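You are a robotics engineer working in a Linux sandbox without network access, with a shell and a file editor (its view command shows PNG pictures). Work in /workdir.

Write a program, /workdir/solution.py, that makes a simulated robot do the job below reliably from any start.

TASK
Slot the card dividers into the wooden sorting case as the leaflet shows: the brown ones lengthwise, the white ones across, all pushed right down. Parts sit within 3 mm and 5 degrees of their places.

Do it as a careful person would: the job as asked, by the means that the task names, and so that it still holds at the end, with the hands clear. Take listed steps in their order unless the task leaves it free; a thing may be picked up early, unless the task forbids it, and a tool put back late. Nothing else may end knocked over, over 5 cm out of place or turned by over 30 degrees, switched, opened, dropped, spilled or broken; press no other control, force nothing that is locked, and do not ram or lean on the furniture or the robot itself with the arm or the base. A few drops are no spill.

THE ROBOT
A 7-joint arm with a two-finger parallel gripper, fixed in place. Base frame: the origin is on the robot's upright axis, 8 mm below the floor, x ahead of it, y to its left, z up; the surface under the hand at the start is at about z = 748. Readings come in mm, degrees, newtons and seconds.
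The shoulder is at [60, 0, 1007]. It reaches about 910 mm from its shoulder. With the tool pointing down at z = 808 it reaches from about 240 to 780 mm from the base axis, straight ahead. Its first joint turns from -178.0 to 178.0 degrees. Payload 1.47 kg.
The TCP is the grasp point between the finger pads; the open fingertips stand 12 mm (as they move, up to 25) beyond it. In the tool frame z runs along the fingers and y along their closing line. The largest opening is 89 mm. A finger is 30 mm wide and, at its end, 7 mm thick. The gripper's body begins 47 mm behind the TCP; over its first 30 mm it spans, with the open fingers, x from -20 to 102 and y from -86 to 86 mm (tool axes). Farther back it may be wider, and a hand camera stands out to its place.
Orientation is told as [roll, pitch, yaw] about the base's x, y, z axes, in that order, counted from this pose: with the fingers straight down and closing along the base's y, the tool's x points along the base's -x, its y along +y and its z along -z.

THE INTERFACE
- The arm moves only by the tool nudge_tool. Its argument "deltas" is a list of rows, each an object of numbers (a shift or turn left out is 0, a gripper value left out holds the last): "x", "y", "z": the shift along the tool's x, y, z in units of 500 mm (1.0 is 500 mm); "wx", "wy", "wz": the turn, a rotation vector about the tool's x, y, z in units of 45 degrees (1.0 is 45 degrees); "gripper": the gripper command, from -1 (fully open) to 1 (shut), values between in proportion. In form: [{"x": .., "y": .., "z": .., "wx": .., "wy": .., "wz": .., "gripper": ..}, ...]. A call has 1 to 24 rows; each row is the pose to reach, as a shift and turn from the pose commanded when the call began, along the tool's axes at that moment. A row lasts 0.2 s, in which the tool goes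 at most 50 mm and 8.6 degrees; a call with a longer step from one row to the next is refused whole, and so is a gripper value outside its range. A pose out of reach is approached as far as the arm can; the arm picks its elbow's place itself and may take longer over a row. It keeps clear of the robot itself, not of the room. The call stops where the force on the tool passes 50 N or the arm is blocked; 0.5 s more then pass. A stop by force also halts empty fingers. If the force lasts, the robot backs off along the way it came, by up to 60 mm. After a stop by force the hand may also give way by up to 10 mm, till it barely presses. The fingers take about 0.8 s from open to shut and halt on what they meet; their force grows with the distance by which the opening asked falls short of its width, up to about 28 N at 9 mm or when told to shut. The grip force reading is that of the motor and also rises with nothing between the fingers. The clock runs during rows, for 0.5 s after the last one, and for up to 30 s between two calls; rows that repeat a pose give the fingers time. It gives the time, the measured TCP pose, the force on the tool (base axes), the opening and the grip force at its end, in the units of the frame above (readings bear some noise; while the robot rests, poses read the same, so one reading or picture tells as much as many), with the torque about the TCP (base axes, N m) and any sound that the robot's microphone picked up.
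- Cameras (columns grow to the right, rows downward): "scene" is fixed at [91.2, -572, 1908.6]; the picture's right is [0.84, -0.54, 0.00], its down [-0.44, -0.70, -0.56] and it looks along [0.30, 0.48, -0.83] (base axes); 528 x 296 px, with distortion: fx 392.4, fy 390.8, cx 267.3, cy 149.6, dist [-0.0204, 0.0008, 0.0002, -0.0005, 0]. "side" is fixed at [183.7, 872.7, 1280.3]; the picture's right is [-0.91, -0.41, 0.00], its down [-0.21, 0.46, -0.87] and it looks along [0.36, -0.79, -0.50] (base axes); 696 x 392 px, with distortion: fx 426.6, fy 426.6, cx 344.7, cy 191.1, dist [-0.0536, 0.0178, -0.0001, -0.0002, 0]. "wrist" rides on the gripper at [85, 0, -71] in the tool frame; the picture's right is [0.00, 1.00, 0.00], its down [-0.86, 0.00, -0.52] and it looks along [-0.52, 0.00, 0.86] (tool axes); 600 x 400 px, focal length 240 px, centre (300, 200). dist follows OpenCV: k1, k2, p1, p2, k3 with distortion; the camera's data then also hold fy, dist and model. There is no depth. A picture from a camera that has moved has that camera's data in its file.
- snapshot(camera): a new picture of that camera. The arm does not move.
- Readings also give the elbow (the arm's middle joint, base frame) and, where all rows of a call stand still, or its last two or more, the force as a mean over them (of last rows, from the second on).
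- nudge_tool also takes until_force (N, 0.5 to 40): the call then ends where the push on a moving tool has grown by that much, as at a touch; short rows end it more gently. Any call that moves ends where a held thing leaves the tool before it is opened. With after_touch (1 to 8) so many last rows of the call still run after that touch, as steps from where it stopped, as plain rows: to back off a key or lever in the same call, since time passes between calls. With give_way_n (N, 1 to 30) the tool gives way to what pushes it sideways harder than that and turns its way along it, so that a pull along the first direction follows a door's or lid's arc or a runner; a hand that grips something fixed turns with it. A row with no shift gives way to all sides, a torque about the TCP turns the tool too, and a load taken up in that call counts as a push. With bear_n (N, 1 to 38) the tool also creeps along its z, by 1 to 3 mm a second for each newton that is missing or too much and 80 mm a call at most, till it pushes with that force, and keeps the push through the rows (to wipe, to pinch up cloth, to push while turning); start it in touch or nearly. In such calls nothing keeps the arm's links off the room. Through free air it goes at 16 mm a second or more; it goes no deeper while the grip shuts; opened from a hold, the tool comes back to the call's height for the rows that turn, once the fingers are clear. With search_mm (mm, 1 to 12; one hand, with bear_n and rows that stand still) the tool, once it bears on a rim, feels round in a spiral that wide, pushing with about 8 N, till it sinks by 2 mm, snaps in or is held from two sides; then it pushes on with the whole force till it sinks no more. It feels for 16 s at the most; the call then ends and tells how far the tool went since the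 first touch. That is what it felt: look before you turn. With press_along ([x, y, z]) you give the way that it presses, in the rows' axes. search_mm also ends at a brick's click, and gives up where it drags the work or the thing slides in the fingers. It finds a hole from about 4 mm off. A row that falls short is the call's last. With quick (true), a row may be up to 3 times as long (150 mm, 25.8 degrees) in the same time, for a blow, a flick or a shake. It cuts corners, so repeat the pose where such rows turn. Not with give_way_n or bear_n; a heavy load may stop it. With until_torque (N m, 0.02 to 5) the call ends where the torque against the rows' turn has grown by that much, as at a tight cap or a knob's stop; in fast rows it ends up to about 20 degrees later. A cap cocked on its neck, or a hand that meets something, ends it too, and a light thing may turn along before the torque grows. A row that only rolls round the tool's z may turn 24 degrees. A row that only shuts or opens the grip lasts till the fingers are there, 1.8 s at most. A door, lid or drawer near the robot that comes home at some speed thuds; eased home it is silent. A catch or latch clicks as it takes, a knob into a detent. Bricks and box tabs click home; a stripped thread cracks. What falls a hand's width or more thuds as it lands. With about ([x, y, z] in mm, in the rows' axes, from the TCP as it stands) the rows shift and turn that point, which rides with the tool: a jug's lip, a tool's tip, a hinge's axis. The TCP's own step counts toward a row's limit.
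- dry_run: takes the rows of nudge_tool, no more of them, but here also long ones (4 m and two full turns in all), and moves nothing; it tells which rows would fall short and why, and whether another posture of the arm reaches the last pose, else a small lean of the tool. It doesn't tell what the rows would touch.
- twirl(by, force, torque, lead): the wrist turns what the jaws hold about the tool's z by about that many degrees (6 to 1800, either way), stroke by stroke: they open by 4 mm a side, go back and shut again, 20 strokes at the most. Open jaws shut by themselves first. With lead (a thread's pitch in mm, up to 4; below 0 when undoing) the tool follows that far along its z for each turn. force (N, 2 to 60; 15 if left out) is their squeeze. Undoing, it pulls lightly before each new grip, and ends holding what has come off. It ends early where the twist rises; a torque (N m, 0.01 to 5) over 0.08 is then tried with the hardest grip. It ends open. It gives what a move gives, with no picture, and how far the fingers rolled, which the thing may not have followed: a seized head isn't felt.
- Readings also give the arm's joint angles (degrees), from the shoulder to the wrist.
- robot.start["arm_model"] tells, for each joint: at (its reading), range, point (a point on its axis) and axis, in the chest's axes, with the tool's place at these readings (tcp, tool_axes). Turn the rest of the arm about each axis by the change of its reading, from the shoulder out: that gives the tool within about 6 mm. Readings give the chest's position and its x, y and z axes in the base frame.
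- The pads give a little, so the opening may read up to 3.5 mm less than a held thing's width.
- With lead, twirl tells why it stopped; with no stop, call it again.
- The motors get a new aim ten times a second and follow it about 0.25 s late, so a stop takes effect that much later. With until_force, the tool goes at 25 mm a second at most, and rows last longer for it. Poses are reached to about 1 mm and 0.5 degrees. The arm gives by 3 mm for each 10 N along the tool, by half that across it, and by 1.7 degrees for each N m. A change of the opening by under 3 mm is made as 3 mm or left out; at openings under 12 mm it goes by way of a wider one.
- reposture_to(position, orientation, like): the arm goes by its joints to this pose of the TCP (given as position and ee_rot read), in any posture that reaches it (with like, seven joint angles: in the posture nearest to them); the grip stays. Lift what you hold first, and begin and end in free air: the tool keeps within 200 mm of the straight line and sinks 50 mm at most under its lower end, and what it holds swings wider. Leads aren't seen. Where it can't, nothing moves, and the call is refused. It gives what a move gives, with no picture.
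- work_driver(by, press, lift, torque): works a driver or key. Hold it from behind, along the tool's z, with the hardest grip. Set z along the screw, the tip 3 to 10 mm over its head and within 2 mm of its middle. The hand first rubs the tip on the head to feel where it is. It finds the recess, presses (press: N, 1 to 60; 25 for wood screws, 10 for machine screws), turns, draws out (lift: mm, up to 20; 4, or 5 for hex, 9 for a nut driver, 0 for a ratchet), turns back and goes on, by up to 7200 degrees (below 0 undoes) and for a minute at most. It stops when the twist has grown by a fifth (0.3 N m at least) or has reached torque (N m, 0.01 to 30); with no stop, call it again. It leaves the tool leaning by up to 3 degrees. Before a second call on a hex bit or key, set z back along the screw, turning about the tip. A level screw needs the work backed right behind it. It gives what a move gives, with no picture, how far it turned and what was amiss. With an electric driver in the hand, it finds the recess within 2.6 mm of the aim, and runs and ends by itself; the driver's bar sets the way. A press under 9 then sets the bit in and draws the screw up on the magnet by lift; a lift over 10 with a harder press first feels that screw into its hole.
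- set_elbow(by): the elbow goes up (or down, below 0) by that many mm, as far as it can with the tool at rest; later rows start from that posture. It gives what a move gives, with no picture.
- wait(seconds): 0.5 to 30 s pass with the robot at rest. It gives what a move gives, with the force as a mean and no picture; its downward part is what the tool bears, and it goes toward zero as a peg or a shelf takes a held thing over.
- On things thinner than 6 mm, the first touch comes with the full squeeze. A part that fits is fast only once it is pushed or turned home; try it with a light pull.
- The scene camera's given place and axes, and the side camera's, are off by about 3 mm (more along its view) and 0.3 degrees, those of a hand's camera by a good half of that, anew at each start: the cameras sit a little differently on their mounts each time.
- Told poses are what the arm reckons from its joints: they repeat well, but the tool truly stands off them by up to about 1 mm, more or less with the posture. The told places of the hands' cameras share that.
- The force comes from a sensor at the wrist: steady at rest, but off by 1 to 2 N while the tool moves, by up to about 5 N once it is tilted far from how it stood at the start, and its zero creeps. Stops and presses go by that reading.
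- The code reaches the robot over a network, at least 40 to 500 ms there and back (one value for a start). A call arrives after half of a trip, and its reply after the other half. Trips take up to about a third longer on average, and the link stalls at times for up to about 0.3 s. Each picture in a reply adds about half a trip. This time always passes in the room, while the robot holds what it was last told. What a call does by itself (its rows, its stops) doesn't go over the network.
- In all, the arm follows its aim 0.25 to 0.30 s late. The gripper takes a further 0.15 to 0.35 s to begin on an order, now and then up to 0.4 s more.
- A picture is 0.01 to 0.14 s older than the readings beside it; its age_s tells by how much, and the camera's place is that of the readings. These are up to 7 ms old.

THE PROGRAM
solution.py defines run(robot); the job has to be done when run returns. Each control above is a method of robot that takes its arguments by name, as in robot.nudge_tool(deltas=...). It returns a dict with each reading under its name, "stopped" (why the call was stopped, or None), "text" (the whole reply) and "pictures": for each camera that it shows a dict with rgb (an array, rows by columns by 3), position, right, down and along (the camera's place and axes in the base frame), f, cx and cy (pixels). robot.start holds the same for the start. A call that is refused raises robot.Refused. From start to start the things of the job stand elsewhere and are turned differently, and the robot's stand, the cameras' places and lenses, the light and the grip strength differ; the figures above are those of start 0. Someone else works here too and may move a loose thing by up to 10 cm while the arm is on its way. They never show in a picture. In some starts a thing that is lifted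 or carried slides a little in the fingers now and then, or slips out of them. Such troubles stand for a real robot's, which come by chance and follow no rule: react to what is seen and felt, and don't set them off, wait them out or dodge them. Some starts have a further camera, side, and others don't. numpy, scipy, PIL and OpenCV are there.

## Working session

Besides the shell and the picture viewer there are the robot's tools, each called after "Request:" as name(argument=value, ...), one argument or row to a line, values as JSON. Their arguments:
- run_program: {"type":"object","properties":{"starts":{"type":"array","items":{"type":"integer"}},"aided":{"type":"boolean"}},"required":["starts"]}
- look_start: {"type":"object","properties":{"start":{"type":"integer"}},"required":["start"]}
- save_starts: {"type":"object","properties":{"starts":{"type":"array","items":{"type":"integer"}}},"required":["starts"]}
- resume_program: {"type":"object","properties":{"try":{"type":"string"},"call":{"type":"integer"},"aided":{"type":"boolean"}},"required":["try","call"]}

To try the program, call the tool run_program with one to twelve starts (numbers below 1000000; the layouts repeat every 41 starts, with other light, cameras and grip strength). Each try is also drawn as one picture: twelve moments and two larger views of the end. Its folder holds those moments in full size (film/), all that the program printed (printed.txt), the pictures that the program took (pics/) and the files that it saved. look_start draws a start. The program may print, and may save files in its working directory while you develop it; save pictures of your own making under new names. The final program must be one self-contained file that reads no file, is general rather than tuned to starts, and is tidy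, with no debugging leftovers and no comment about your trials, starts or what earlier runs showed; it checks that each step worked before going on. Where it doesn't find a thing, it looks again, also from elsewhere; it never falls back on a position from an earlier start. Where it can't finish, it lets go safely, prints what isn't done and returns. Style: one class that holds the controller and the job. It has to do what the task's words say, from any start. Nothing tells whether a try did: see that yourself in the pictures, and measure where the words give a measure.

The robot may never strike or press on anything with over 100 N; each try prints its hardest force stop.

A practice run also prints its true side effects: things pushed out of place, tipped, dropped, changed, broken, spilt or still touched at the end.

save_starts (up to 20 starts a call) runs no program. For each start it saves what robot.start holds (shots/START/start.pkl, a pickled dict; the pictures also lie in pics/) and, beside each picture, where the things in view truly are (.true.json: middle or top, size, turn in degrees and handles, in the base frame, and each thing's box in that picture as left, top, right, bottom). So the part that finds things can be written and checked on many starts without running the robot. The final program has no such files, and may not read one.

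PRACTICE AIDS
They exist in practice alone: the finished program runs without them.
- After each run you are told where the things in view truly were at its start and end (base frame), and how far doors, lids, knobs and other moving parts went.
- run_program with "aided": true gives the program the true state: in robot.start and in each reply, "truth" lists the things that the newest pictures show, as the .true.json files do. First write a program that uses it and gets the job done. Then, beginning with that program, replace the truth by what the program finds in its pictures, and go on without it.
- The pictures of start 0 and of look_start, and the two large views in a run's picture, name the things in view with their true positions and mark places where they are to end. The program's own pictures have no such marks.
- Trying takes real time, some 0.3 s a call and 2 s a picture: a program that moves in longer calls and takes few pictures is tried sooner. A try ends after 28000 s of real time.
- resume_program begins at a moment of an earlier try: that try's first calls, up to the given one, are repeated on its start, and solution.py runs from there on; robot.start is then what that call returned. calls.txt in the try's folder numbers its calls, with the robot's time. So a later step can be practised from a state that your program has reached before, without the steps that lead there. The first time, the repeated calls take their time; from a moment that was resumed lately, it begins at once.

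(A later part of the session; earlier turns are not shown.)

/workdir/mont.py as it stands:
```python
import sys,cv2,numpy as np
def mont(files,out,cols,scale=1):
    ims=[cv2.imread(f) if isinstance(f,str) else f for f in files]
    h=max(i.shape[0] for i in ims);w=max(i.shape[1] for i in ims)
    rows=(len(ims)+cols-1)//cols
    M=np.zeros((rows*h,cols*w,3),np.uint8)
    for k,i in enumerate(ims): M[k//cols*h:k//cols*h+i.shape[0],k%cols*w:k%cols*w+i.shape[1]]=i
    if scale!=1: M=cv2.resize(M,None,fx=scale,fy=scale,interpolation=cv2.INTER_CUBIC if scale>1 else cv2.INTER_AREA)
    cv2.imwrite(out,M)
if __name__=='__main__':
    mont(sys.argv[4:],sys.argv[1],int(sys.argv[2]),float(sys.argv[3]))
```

View /workdir/m1.png

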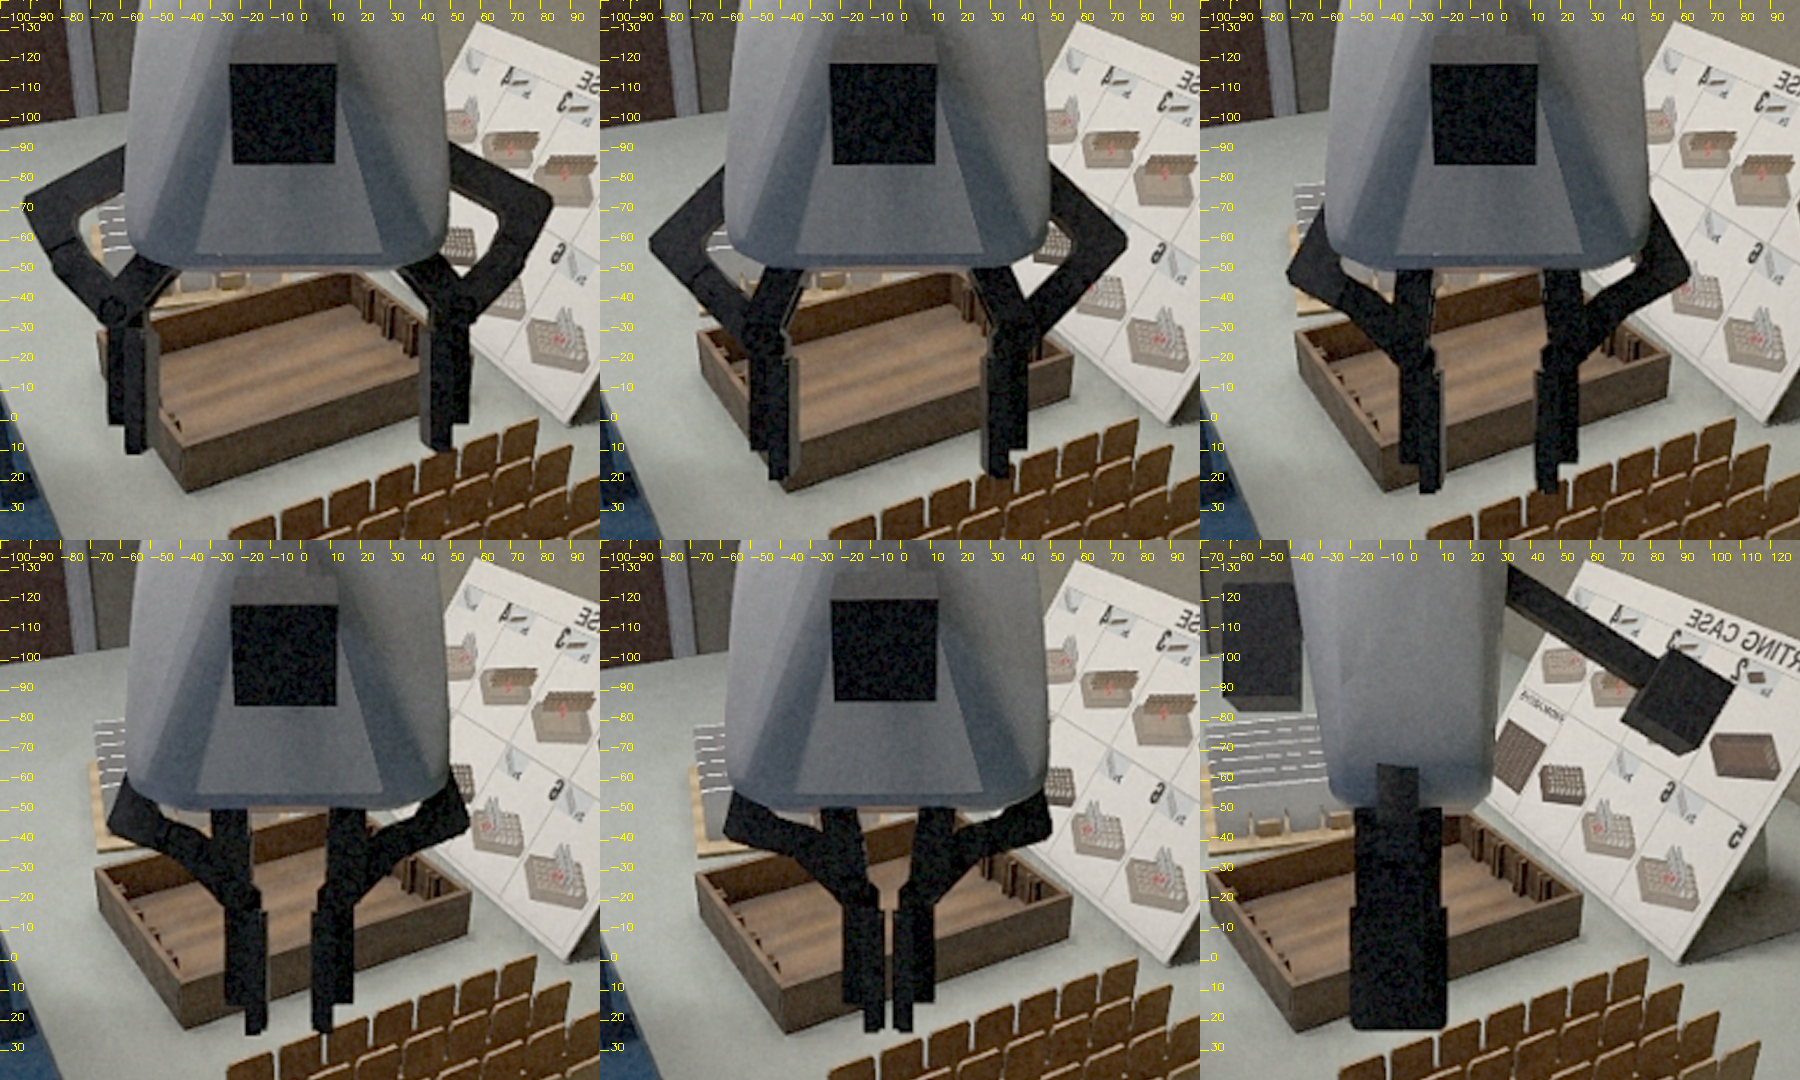

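```bash
cd /workdir
cat > p1_geom.py <<'E'
"""Slots the card dividers into the sorting case: four brown ones lengthwise, then six white ones across.

Things are found by fitting the edges of their known shapes to the pictures. Lengths are in mm, and a
pose is a 4 x 4 matrix in the base frame.
"""
from itertools import combinations, product
from types import SimpleNamespace

import cv2
import numpy as np
from scipy import fft, ndimage
from scipy.spatial.transform import Rotation

X, Y, Z = np.eye(3)

# The parts. A card's frame sits at its middle, with x along it, y through it and z up.
CARD_HEIGHT, CARD_THICKNESS = 62.0, 3.0
CASE_HALF, CASE_WALL, CASE_FLOOR, CASE_RIM = (147.0, 107.0), 7.0, 6.0, 50.0
PLATE_TOP, BLOCK_TOP = 8.0, 28.0
BROWN_PLACES = (60.0, 20.0, -20.0, -60.0)
WHITE_PLACES = (-100.0, -60.0, -20.0, 20.0, 60.0, 100.0)


# ---------------------------------------------------------------- poses

def unit(v):
    return v / np.maximum(np.linalg.norm(v, axis=-1, keepdims=True), 1e-9)


def pose_of(position=(0, 0, 0), roll=0.0, pitch=0.0, yaw=0.0):
    pose = np.eye(4)
    pose[:3, :3] = Rotation.from_euler("xyz", [roll, pitch, yaw], degrees=True).as_matrix()
    pose[:3, 3] = position
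    return pose


def shifted(pose, by):
    moved = pose.copy()
    moved[:3, 3] += by
    return moved


def twisted(pose, twist):
    """The pose after a shift and a turn (radians) along its own axes."""
    step = np.eye(4)
    step[:3, :3] = Rotation.from_rotvec(twist[3:]).as_matrix()
    step[:3, 3] = twist[:3]
    return pose @ step


def twist_between(first, second):
    step = np.linalg.inv(first) @ second
    return np.r_[step[:3, 3], Rotation.from_matrix(step[:3, :3]).as_rotvec()]


def to_base(pose, points):
    return np.asarray(points, float) @ pose[:3, :3].T + pose[:3, 3]


def to_local(pose, points):
    return (np.asarray(points, float) - pose[:3, 3]) @ pose[:3, :3]


def heading(v):
    return np.degrees(np.arctan2(v[1], v[0]))


def nearest(angle, to, period=360.0):
    return to + (angle - to + period / 2) % period - period / 2


def spread(x, y, z, roll, pitch, yaw):
    """How far a pose may be off along and about its own axes, given in mm and degrees."""
    return np.r_[x, y, z, np.radians([roll, pitch, yaw])]


# ---------------------------------------------------------------- shapes

def prism_edges(outline, y0, y1, radius=0.0):
    """Edges (ends, face normals, rounding) of a counter-clockwise (x, z) outline drawn out along y."""
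    corners = [np.array([x, 0.0, z]) for x, z in outline]
    normals = [unit(np.cross(Y, b - a)) for a, b in zip(corners, corners[1:] + corners[:1])]
    edges = []
    for i, a in enumerate(corners):
        b = corners[(i + 1) % len(corners)]
        edges.append((a + y0 * Y, b + y0 * Y, normals[i], -Y, radius))
        edges.append((a + y1 * Y, b + y1 * Y, normals[i], Y, radius))
        edges.append((a + y0 * Y, a + y1 * Y, normals[i - 1], normals[i], radius))
    return edges


def box_edges(low, high, radius=0.0):
    outline = [(low[0], low[2]), (high[0], low[2]), (high[0], high[2]), (low[0], high[2])]
    return prism_edges(outline, low[1], high[1], radius)


def make_shape(boxes, edges):
    """Boxes stand for the solid; the edges are cut into short pieces to be sought in pictures."""
    pieces = []
    for a, b, first, second, radius in edges:
        count = int(np.ceil(np.linalg.norm(b - a) / 14))
        for k in range(count):
            pieces.append((a + (b - a) * (k + 0.5) / count, (b - a) / count / 2, first, second, radius))
    middle, half, first, second, radius = (np.array(column, float) for column in zip(*pieces))
    return SimpleNamespace(boxes=np.sort(np.array(boxes, float), axis=1), middle=middle, half=half,
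                           first=first, second=second, radius=radius)


def card_shape(length, slots, slot_width, slots_up):
    end, top, side, s = length / 2, CARD_HEIGHT / 2, CARD_THICKNESS / 2, slot_width / 2
    outline = [(-end, 3 - top), (2 - end, -top), (end - 2, -top), (end, 3 - top), (end, top - 4), (end - 3, top)]
    for x in sorted(slots, reverse=True):
        outline += [(x + s + 3, top), (x + s, top - 4), (x + s, -0.5), (x - s, -0.5), (x - s, top - 4),
                    (x - s - 3, top)]
    outline += [(3 - end, top), (-end, top - 4)]
    up = 1 if slots_up else -1
    outline = [(x, up * z) for x, z in outline][::up]
    cuts = [-end - s, *sorted(slots), end + s]
    boxes = [((-end, -side, -up * top), (end, side, -up * 0.5))]
    boxes += [((a + s, -side, 0), (b - s, side, up * top)) for a, b in zip(cuts, cuts[1:])]
    return make_shape(boxes, prism_edges(outline, -side, side))


def rack_shape(half, block_x, places):
    boxes = [((-half[0], -half[1], 0), (half[0], half[1], PLATE_TOP))]
    for x, y, (a, b) in product((-block_x, block_x), places, ((-7.2, -2.2), (2.2, 7.2))):
        boxes.append(((x - 12, y + a, PLATE_TOP), (x + 12, y + b, BLOCK_TOP)))
    return make_shape(boxes, [edge for box in boxes for edge in box_edges(*box, 0.8)])


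def case_shape():
    (hx, hy), rounding = CASE_HALF, 1.5
    ix, iy = hx - CASE_WALL, hy - CASE_WALL
    boxes = [((-hx, -hy, 0), (hx, hy, CASE_FLOOR))]
    edges = box_edges((-hx, -hy, 0), (hx, hy, CASE_RIM), rounding)
    for s in (-1, 1):
        boxes += [((s * ix, -hy, 0), (s * hx, hy, CASE_RIM)), ((-hx, s * iy, 0), (hx, s * hy, CASE_RIM))]
        boxes += [((s * (ix - 11), y - 6.7, 0), (s * ix, y + 6.7, CASE_RIM - 4)) for y in BROWN_PLACES]
        for z, radius in ((CASE_RIM, rounding), (CASE_FLOOR, 0.0)):
            edges.append((np.array([s * ix, -iy, z]), np.array([s * ix, iy, z]), Z, -s * X, radius))
            edges.append((np.array([-ix, s * iy, z]), np.array([ix, s * iy, z]), Z, -s * Y, radius))
    return make_shape(boxes, edges)


def rectangle(hx, hy):
    return [((-hx, s * hy), (hx, s * hy)) for s in (-1, 1)] + [((s * hx, -hy), (s * hx, hy)) for s in (-1, 1)]


def card_kind(name, length, slots, slot_width, plate, block_x, pitch, seats):
    """A sort of card, with its rack and its seats in the case in the leaflet's order."""
    places = (np.arange(len(seats)) - (len(seats) - 1) / 2) * pitch
    tops = [((-length / 2, y), (length / 2, y)) for y in places]
    return SimpleNamespace(
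        name=name, length=length, seats=seats, shape=card_shape(length, slots, slot_width, name == "brown"),
        rack_shape=rack_shape(plate, block_x, places), block_x=block_x,
        berths=[pose_of((0, y, PLATE_TOP + CARD_HEIGHT / 2)) for y in places],
        rack_lines={PLATE_TOP / 2: rectangle(*plate), PLATE_TOP + CARD_HEIGHT: tops})


SEAT_HEIGHT = CASE_FLOOR + CARD_HEIGHT / 2
BROWN = card_kind("brown", 278.0, WHITE_PLACES, 3.8, (150.0, 85.0), 83.4, 40.0,
                  [pose_of((0, y, SEAT_HEIGHT)) for y in BROWN_PLACES])
WHITE = card_kind("white", 197.0, BROWN_PLACES, 4.4, (110.0, 120.0), 40.0, 38.0,
                  [pose_of((x, 0, SEAT_HEIGHT), yaw=90) for x in WHITE_PLACES])
CASE_SHAPE = case_shape()
CASE_LINES = {CASE_RIM: rectangle(CASE_HALF[0] - 2, CASE_HALF[1] - 2)}


def fingertip(gap):
    """How far the fingertips stand beyond the TCP at this opening; the fingers swing on 55 mm links."""
    return np.sqrt(55.0 ** 2 - (gap / 2 - 9.0) ** 2) - 30.3


def hand_pieces(gap):
    """The gripper as convex pieces: an outline in the tool's (y, z) and the span along its x."""
    pad, tip = gap / 2, fingertip(gap)
    knee_y = np.interp(gap, (0, 14, 30, 62, 89), (53, 60, 67, 80, 88))
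    knee_z = np.interp(gap, (0, 14, 30, 62, 89), (-42, -43, -47, -59, -72))
    pieces = [([(-53, -49), (53, -49), (53, -100), (-53, -100)], (-30, 30)),
              ([(-50, -100), (50, -100), (45, -260), (-45, -260)], (-42, 42)),
              ([(-16, -68), (16, -68), (16, -105), (-16, -105)], (72, 113))]
    for s in (-1, 1):
        for outline, width in (
                ([(pad, tip), (pad + 7, tip), (pad + 7, tip - 10), (pad, tip - 10)], 16),
                ([(pad, tip - 10), (pad + 14, tip - 10), (pad + 14, tip - 42), (pad, tip - 42)], 16),
                ([(pad + 2, tip - 42), (pad + 15, tip - 42), (pad + 30, tip - 58), (pad + 6, -52)], 16),
                ([(pad + 15, tip - 52), (knee_y, knee_z), (knee_y - 6, knee_z - 14), (pad + 15, tip - 66)], 10)):
            pieces.append(([(s * y, z) for y, z in outline], (-width, width)))
    return pieces


# ---------------------------------------------------------------- pictures

def make_view(picture):
    pose = np.eye(4)
    pose[:3, :3] = Rotation.from_matrix(np.array([picture[k] for k in ("right", "down", "along")]).T).as_matrix()
    pose[:3, 3] = picture["position"]
    rgb = np.asarray(picture["rgb"], np.float32)
    free = np.zeros(rgb.shape[:2], np.uint8)
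    free[3:-3, 3:-3] = 1
    return SimpleNamespace(rgb=rgb, free=free, told=pose, pose=pose, dist=picture.get("dist"),
                           focal=np.array([picture["f"], picture.get("fy", picture["f"])], float),
                           centre=np.array([picture["cx"], picture["cy"]], float) - 0.5)


def project(view, points):
    local = to_local(view.pose, points)
    flat = np.clip(local[..., :2] / np.maximum(local[..., 2:], 1e-3), -20, 20)
    if view.dist is not None:
        r2 = np.minimum((flat ** 2).sum(-1, keepdims=True), 2.0)
        flat = flat * (1 + view.dist[0] * r2 + view.dist[1] * r2 ** 2)
    return flat * view.focal + view.centre


def sample(image, pixels, how=cv2.INTER_LINEAR):
    grid = np.asarray(pixels, np.float32).reshape(len(pixels), -1, 2)
    return cv2.remap(image, grid, None, how).reshape(pixels.shape[:-1] + image.shape[2:])


def in_picture(view, points):
    return sample(view.free, project(view, points), cv2.INTER_NEAREST) > 0


def hidden(eye, points, body, slack):
    """Which points the body hides from the eye; the last slack mm of each ray do not count."""
    start, ends = to_local(body.pose, eye), to_local(body.pose, points)
    length = np.linalg.norm(ends - start, axis=1)
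    slope = (length[:, None] / (ends - start + 1e-7))[:, None]
    a, b = (body.shape.boxes[:, 0] + 0.2 - start) * slope, (body.shape.boxes[:, 1] - 0.2 - start) * slope
    enter, leave = np.minimum(a, b).max(2), np.maximum(a, b).min(2)
    return ((enter < leave) & (leave > 0) & (enter < length[:, None] - slack)).any(1)


def visible_edges(view, body, scene):
    """Middles, half lengths and weights of the body's edge pieces that the view shows."""
    shape, eye = body.shape, view.pose[:3, 3]
    sight = unit(to_local(body.pose, eye) - shape.middle)
    first, second = (sight * shape.first).sum(1) > 0, (sight * shape.second).sum(1) > 0
    corner = shape.first + shape.second
    grazing = unit(np.cross(sight, shape.half))
    grazing *= np.sign((grazing * corner).sum(1, keepdims=True))
    outward = np.where((first & second)[:, None], unit(corner), grazing)
    points = to_base(body.pose, shape.middle + shape.radius[:, None] * (outward - corner))
    keep = np.flatnonzero((first | second) & in_picture(view, points))
    keep = keep[~hidden(eye, points[keep], body, 5.0)]
    for other in scene:
        if other is not body and len(keep):
            keep = keep[~hidden(eye, points[keep], other, 1.0)]
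    weight = np.where(first & second & (shape.radius > 0), 0.4, 1.0)
    return points[keep], shape.half[keep] @ body.pose[:3, :3].T, weight[keep]


def probe_edges(view, body, scene, reach):
    """Looks across each visible edge piece, reach pixels either way, for steps in colour."""
    points, half, weight = visible_edges(view, body, scene)
    if len(points) < 4:
        return None
    middle = project(view, points)
    along = (project(view, points + half) - project(view, points - half)) / 2
    across = unit(along)[:, ::-1] * (1, -1)
    offsets = np.arange(-reach - 1, reach + 1.1, 0.5)
    grid = (middle[:, None, None] + np.linspace(-0.7, 0.7, 6)[:, None, None] * along[:, None, None]
            + offsets[:, None] * across[:, None, None])
    grid = np.clip(grid, 1, np.array(view.free.shape[::-1]) - 2)
    profile = ndimage.gaussian_filter1d(sample(view.rgb, grid, cv2.INTER_CUBIC).mean(1), 0.8, axis=1)
    step = np.linalg.norm(profile[:, 2:] - profile[:, :-2], axis=2)
    before, here, after = step[:, :-2], step[:, 1:-1], step[:, 2:]
    light = ndimage.uniform_filter1d(profile.mean(2), 9, axis=1)[:, 2:-2]
    strength = np.where((here > before) & (here >= after), here ** 2 / (here ** 2 + (3 + 0.06 * light) ** 2), 0)
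    place = offsets[2:-2] + 0.25 * np.clip((after - before) / np.maximum(2 * here - before - after, 1e-6), -1, 1)
    gain = np.stack([((project(view, points + 0.1 * axis) - middle) * across).sum(1) / 0.1 for axis in (X, Y, Z)], 1)
    weight = weight * np.clip(np.linalg.norm(along, axis=1) / 4, 0, 1)
    return SimpleNamespace(points=points, gain=gain, weight=weight, strength=strength, place=place)


def leverage(probe, pose):
    """Pixels that each piece moves across its edge for a twist of the body along the pose's axes."""
    gain = probe.gain @ pose[:3, :3]
    return np.hstack([gain, np.cross(to_local(pose, probe.points), gain)])


def best_steps(probe, width):
    """For each piece the offset of the colour step that suits it best, and how well it suits."""
    merit = probe.strength * np.exp(-0.5 * (probe.place / width) ** 2)
    pick = (np.arange(len(merit)), merit.argmax(1))
    return probe.place[pick], merit[pick]


def support(views, body, scene):
    """The share of the body's visible edges that the pictures bear out, and how much is visible."""
    found = total = 0.0
    for view in views:
        probe = probe_edges(view, body, scene, 3)
        if probe:
            found += probe.weight @ best_steps(probe, 0.9)[1]
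            total += probe.weight.sum()
    return found / (total + 2), total


def snap_to_edges(views, body, scene, span, count=9):
    """Moves the body to the best pose on a grid that reaches span either way."""
    axes = [np.linspace(-s, s, count) if s else [0.0] for s in span]
    twists = np.array(list(product(*axes)))
    score = np.zeros(len(twists))
    for view in views:
        probe = probe_edges(view, body, scene, 22)
        if probe is None:
            continue
        lever = leverage(probe, body.pose)
        width = np.clip(0.8 * np.linalg.norm(lever * span, axis=1) / (count - 1), 0.7, 3)
        offsets = np.arange(-22, 22.1, 0.5)
        strongest = np.argsort(-probe.strength, axis=1)[:, :12]
        place, strength = (np.take_along_axis(a, strongest, 1)[..., None] for a in (probe.place, probe.strength))
        table = (strength * np.exp(-0.5 * ((offsets - place) / width[:, None, None]) ** 2)).max(1)
        table[:, [0, -1]] = table.mean(1, keepdims=True)
        column = np.clip(np.rint(2 * lever @ twists.T + 44), 0, 88).astype(int)
        score += probe.weight @ np.take_along_axis(table, column, 1)
    nearness = 1 - 0.03 * ((twists / np.where(span > 0, span, 1)) ** 2).sum(1)
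    body.pose = twisted(body.pose, twists[((score + 1e-6) * nearness).argmax()])


def refine(views, body, scene, doubt, prior=None, widths=(1.6, 1.1, 0.8, 0.7)):
    """Fits the body's pose to the edges nearby, held to the prior pose by doubt. Gives the support."""
    prior = body.pose if prior is None else prior
    for width in widths:
        normal = np.diag(doubt ** -2.0)
        pull = normal @ twist_between(body.pose, prior)
        for view in views:
            probe = probe_edges(view, body, scene, 4)
            if probe:
                offset, merit = best_steps(probe, width)
                lever = leverage(probe, body.pose)
                weighted = lever.T * probe.weight * merit / 0.5 ** 2
                normal, pull = normal + weighted @ lever, pull + weighted @ offset
        body.pose = twisted(body.pose, np.linalg.solve(normal, pull))
    return support(views, body, scene)[0]


def fit_mount(views, bodies, scene):
    """Fits the hand camera's seat on its mount together with the poses of level bodies seen from several sides."""
    mount = np.eye(4)
    doubts = ([spread(1.5, 1.5, 2, 0.2, 0.2, 0.2)] + [spread(50, 50, 50, 0.001, 0.001, 10)] * len(bodies)
              + [spread(0.25, 0.25, 0.25, 0.05, 0.05, 0.05)] * len(views))
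    for width in (3, 2.5, 2, 1.5, 1.2, 1, 0.8, 0.7, 0.7):
        normal = np.diag(np.concatenate(doubts) ** -2.0)
        pull = np.zeros(len(normal))
        pull[:6] = twist_between(mount, np.eye(4)) / doubts[0] ** 2
        for (v, view), (b, body) in product(enumerate(views, 1 + len(bodies)), enumerate(bodies, 1)):
            view.pose = view.told @ mount
            probe = probe_edges(view, body, scene, 7)
            if probe:
                offset, merit = best_steps(probe, width)
                lever = np.zeros((len(offset), len(normal)))
                lever[:, :6] = lever[:, 6 * v:6 * v + 6] = -leverage(probe, view.pose)
                lever[:, 6 * b:6 * b + 6] = leverage(probe, body.pose)
                weighted = lever.T * probe.weight * merit / 0.7 ** 2
                normal, pull = normal + weighted @ lever, pull + weighted @ offset
        steps = np.linalg.solve(normal, pull).reshape(-1, 6)
        mount = twisted(mount, steps[0])
        for body, step in zip(bodies, steps[1:]):
            body.pose = twisted(body.pose, step)
    for view in views:
        view.pose = view.told @ mount
    return mount


def line_field(view, corner, z, cells, cell):
    """Edge directions (as doubled angles) that the view shows on a square of the level plane at z."""
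    ticks = (np.arange(2 * cells) - 0.5) * cell / 2
    plane = np.stack([*np.meshgrid(corner[0] + ticks, corner[1] + ticks), np.full((2 * cells,) * 2, z)], -1)
    pixels = project(view, plane)
    image = cv2.GaussianBlur(np.log(sample(view.rgb, pixels) + 15), (0, 0), 0.7)
    slope = cv2.Scharr(image, cv2.CV_32F, 1, 0) / 32 + 1j * cv2.Scharr(image, cv2.CV_32F, 0, 1) / 32
    field = (slope ** 2).sum(2) / ((np.abs(slope) ** 2).sum(2) + 0.07 ** 2)
    field *= cv2.erode(sample(view.free, pixels, cv2.INTER_NEAREST), np.ones((3, 3), np.uint8))
    return ndimage.gaussian_filter(field.reshape(cells, 2, cells, 2).mean((1, 3)), 0.6)


def outline_matches(view, lines, table, around, reach, count=6):
    """Poses on the table, within reach of a place, at which level lines {height: lines} best suit the view."""
    cell = 4.0
    cells = fft.next_fast_len(int(2 * (reach + 190) / cell))
    corner = np.asarray(around[:2]) - cells * cell / 2
    spectra = {z: fft.fft2(line_field(view, corner, table + z, cells, cell)) for z in lines}
    best, best_yaw = np.zeros((cells, cells)), np.zeros((cells, cells))
    for yaw in range(0, 180, 3):
        total = 0
        for z, segments in lines.items():
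            stamp = np.zeros((cells, cells), np.complex64)
            for a, b in segments:
                a, b = (complex(*end) * np.exp(1j * np.radians(yaw)) / cell for end in (a, b))
                spots = np.linspace(a, b, int(abs(b - a)))
                where = np.rint([spots.imag, spots.real]).astype(int)
                np.add.at(stamp, tuple(where), -((b - a) / abs(b - a)) ** 2)
            total = total + spectra[z] * np.conj(fft.fft2(stamp))
        score = fft.ifft2(total).real
        best_yaw[score > best] = yaw
        best = np.maximum(best, score)
    rows, columns = np.nonzero((best == ndimage.maximum_filter(best, 7)) & (best > 0.4 * best.max()))
    found = [pose_of((*(corner + cell * np.array([c, r])), table), yaw=best_yaw[r, c])
             for r, c in sorted(zip(rows, columns), key=lambda spot: -best[spot])]
    return [pose for pose in found if np.linalg.norm(pose[:2, 3] - around[:2]) < reach][:count]


def redness(view, points):
    """How much redder than the grey parts of the picture the points look (wood: over 0.15); None if unseen."""
    points = points[in_picture(view, points)]
    if len(points) < 3:
        return None
    tint = np.log((view.rgb[..., 0] + 6) / (view.rgb[..., 1] + 6))
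    light = view.rgb.mean(2)
    return np.median(sample(tint, project(view, points))) - np.median(tint[light > np.median(light)])
E
cat > dev.py <<'E'
import pickle,glob,json,cv2,numpy as np,time
from p1_geom import *
from mont import mont
def tool_pose(p,e): return pose_of(p,*e)@np.diag([-1.,1,-1,1])
def loadpic(p):
    w={k:(np.array(v) if isinstance(v,list) else v) for k,v in json.load(open(p[:-3]+'json')).items()}; w['rgb']=cv2.imread(p)[...,::-1]; return w
def mask(v,tool,gap):
    v.free[375:]=0
    for o,sp in hand_pieces(gap)[3:]:
        px=project(v,to_base(tool,[(x,y,z) for x in sp for y,z in o])); h=cv2.convexHull(np.rint(px).astype(np.int32))
        cv2.fillConvexPoly(v.free,h,0); cv2.polylines(v.free,[h],True,0,9)
def loadrun(d):
    L=pickle.load(open(d+'/log.pkl','rb')); P=[f for f in sorted(glob.glob(d+'/pics/*.png')) if '/000_' not in f]
    for l,p in zip(L,P): l['f']=p
    return L
def getview(l):
    v=make_view(loadpic(l['f'])); v.tool=tool_pose(l['p'],l['e'])
    if l['cam']=='wrist': mask(v,v.tool,l['gap'])
    return v
def draw(v,bodies,scene=None,k=2,gamma=.7):
    im=cv2.resize((255*(v.rgb[...,::-1]/255)**gamma).astype('u1'),None,fx=k,fy=k,interpolation=cv2.INTER_CUBIC)
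    m=cv2.resize(v.free,None,fx=k,fy=k,interpolation=0)==0; im[m,0]=120
    for b in bodies:
        p,h,w=visible_edges(v,b,scene or bodies)
        if not len(p): continue
        for a,c in zip(project(v,p-h*.5),project(v,p+h*.5)):
            cv2.line(im,tuple(np.rint(((a+.5)*k-.5)*16).astype(int).tolist()),tuple(np.rint(((c+.5)*k-.5)*16).astype(int).tolist()),(0,255,0),1,cv2.LINE_AA,4)
    return im
def B(shape,pose): return SimpleNamespace(shape=shape,pose=pose)
def ps(P): return np.r_[P[:3,3],Rotation.from_matrix(P[:3,:3]).as_euler('xyz',degrees=True)].round(2)
np.set_printoptions(suppress=True,linewidth=200,precision=2)
E
cat > t3.py <<'E'
from dev import *
import sys
out={}
for d in sorted(glob.glob('runs/00[67]_*')):
    L=loadrun(d); t0=time.time()
    V=[getview(l) for l in L[:4]]
    T=[t for t in L[1]['truth'] if 'case' in t['name']][0]
    res=[]
    for P in outline_matches(V[0],CASE_LINES,742,V[0].pose[:3,3],450,3):
        b=B(CASE_SHAPE,P); snap_to_edges(V[:1],b,[],spread(6,6,14,0,0,2),7); q=refine(V[:1],b,[],spread(20,20,15,.01,.01,5)); res.append((q,b))
    case=max(res,key=lambda r:r[0])[1]
    snap_to_edges(V,case,[],spread(4,4,8,0,0,1),7)
    M=fit_mount(V,[case],[]); tz=case.pose[2,3]
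    bodies=[case];scene=[case];o=''
    for K in (BROWN,WHITE):
        r2=[]
        for P in outline_matches(V[0],K.rack_lines,tz,case.pose[:3,3],450,3):
            b=B(K.rack_shape,P); cs=[B(K.shape,P@x) for x in K.berths]
            snap_to_edges(V,b,cs+[case],spread(8,8,0,0,0,3),11); q=refine(V,b,cs+[case],spread(20,20,.3,.01,.01,5)); cs=[B(K.shape,b.pose@x) for x in K.berths]
            r2.append((q,b,cs,np.mean([support(V,c,cs+[b,case])[0] for c in cs])))
        o+=' '+str(np.array([[r[0],r[3]] for r in r2]).ravel())
        q,b,cs,_=max(r2,key=lambda r:r[0]); bodies.append(b); scene+=[b]+cs
    M2=fit_mount(V,bodies,scene)
    f=np.r_[1,1,1,57.3,57.3,57.3]
    print(d[9:],np.array([r[0] for r in res]),o,'err',case.pose[:3,3]-T['centre']+Z*25,'dz',np.array([b.pose[2,3]-tz for b in bodies]),'\n     M',twist_between(np.eye(4),M)*f,twist_between(np.eye(4),M2)*f,round(time.time()-t0,1))
    out[d]=(M2,[b.pose for b in scene])
    if d.endswith('start4'): mont([draw(v,scene,k=1.6) for v in V],'m1.png',2)
pickle.dump(out,open('cal.pkl','wb'))
E
python3 t3.py
```

```text
start1 [0.89 0.66 0.34]  [0.28 0.19 0.31 0.26 0.27 0.19] [0.8  0.78 0.39 0.52 0.28 0.44] err [-0.15 -0.16 -1.97] dz [ -0.09 -15.23  -0.38] 
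     M [ 0.31  0.57 -1.   -0.13  0.01  0.01] [ 0.15  0.48 -0.98 -0.14  0.06 -0.03] 1.7
start2 [0.92 0.4  0.48]  [0.39 0.23 0.4  0.31 0.31 0.17] [0.85 0.85 0.42 0.54 0.43 0.24] err [ 0.94 -0.38 -0.84] dz [ -0.08 -14.02  -0.57] 
     M [-1.77 -0.75 -1.06 -0.09 -0.17 -0.04] [-1.92 -0.61 -0.97 -0.05 -0.13 -0.05] 1.6
start3 [0.88 0.59 0.49]  [0.45 0.33 0.28 0.15 0.36 0.32] [0.72 0.82 0.47 0.68 0.28 0.2 ] err [ 0.12  0.05 -2.53] dz [-0.07 -8.78 -0.01] 
     M [-1.27  0.28  0.95 -0.06  0.07  0.12] [-1.49  0.15  0.95 -0.09  0.13  0.08] 1.6
start7 [0.94 0.47 0.54]  [0.72 0.41 0.43 0.13 0.36 0.16] [0.77 0.77 0.36 0.65 0.34 0.55] err [ 0.83 -0.67  0.01] dz [ 0.09  0.43 -0.12] 
     M [-0.8   1.69  0.74  0.07 -0.11  0.05] [-1.11  1.68  0.54  0.06 -0.02 -0.01] 1.6
start10 [0.93 0.63 0.65]  [0.79 0.65 0.48 0.71 0.29 0.38] [0.14 0.19 0.87 0.88 0.37 0.37] err [ 0.49  0.4  -0.58] dz [-0.27 -0.88 -1.01] 
     M [ 0.44  0.85 -1.2   0.13 -0.01  0.03] [ 0.28  0.72 -0.99  0.13  0.01  0.05] 1.7
start11 [0.9  0.63 0.52]  [0.42 0.33 0.26 0.16 0.28 0.12] [0.77 0.84 0.32 0.24 0.61 0.6 ] err [ 0.01 -0.05 -1.16] dz [ -0.16 -10.06  -0.31] 
     M [ 1.4   1.47  1.29 -0.12 -0.02 -0.06] [ 1.3   1.57  1.46 -0.1  -0.   -0.07] 1.6
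start12 [0.84 0.61 0.5 ]  [0.33 0.33 0.37 0.28 0.31 0.21] [0.79 0.82 0.51 0.31 0.4  0.25] err [ 1.11 -0.4   0.  ] dz [-0.28 -8.86 -0.7 ] 
     M [-0.71  1.71  0.51 -0.21 -0.14 -0.12] [-0.74  1.45  0.67 -0.23 -0.13 -0.12] 1.6
start13 [0.96 0.79 0.49]  [0.35 0.36 0.36 0.34 0.37 0.35] [0.88 0.88 0.32 0.75 0.52 0.59] err [-0.54  0.42 -0.88] dz [-0.01 -0.93 -0.81] 
     M [ 0.26  0.37  0.16 -0.01 -0.03 -0.03] [ 0.33  0.11  0.02 -0.06 -0.02 -0.09] 1.6
start14 [0.92 0.67 0.43]  [0.33 0.23 0.32 0.18 0.33 0.17] [0.84 0.82 0.24 0.41 0.33 0.26] err [ 0.   -0.79  0.66] dz [ 0.04 -1.28 -0.27] 
     M [0.88 1.2  0.33 0.09 0.13 0.07] [0.81 1.11 0.21 0.07 0.15 0.05] 1.6
start15 [0.94 0.61 0.46]  [0.49 0.34 0.76 0.48 0.51 0.38] [0.84 0.79 0.37 0.72 0.37 0.59] err [0.32 0.93 0.67] dz [ 0.2   0.54 -0.3 ] 
     M [-0.38  0.61  0.39  0.2  -0.04  0.01] [-0.51  0.71  0.19  0.2  -0.01  0.  ] 1.7
start4 [0.93 0.62 0.51]  [0.4  0.27 0.42 0.36 0.32 0.23] [0.85 0.86 0.32 0.73 0.43 0.31] err [0.15 0.37 1.23] dz [ 0.45  0.14 -0.38] 
     M [ 0.3   1.06  0.87  0.11 -0.03 -0.03] [-0.27  1.27  0.28  0.11  0.04  0.04] 1.6
start5 [0.87 0.59 0.34]  [0.3  0.12 0.63 0.36 0.35 0.23] [0.74 0.73 0.32 0.26 0.31 0.22] err [0.36 1.56 0.74] dz [ 0.06  0.17 -0.28] 
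     M [-0.21  1.04  1.1   0.02 -0.02  0.03] [ 0.04  0.94  0.97 -0.01 -0.05 -0.  ] 1.6
start6 [0.96 0.54 0.75]  [0.77 0.69 0.32 0.4  0.52 0.39] [0.87 0.9  0.59 0.77 0.45 0.65] err [0.42 0.35 0.27] dz [-0.56 -1.5  -1.58] 
     M [-0.22  2.25  2.02 -0.03 -0.17 -0.13] [-0.25  1.97  2.43 -0.02 -0.16 -0.13] 1.7
start7 [0.94 0.46 0.56]  [0.58 0.44 0.4  0.19 0.35 0.14] [0.66 0.62 0.32 0.61 0.35 0.48] err [ 1.37  0.66 -5.1 ] dz [-0.47  3.02  2.02] 
     M [ 0.2  -0.28 -1.03 -0.03 -0.02  0.03] [ 1.22 -1.55 -0.92 -0.21 -0.12 -0.34] 1.6
start8 [0.94 0.42 0.49]  [0.58 0.39 0.36 0.26 0.37 0.2 ] [0.85 0.86 0.5  0.67 0.46 0.34] err [ 0.11 -0.35 -0.33] dz [ 0.06 -0.04 -0.49] 
     M [ 0.67  1.45  1.02  0.1  -0.05 -0.04] [ 0.72  1.62  0.99  0.13 -0.04 -0.08] 1.5
start9 [0.94 0.55 0.51]  [0.8  0.78 0.58 0.36 0.41 0.27] [0.8  0.86 0.61 0.72 0.44 0.59] err [-0.26 -0.14  1.19] dz [ 0.01 -0.33 -1.26] 
     M [ 0.62  1.17  1.06 -0.03  0.17 -0.03] [ 0.42  1.28  0.98 -0.    0.2  -0.  ] 1.7
```

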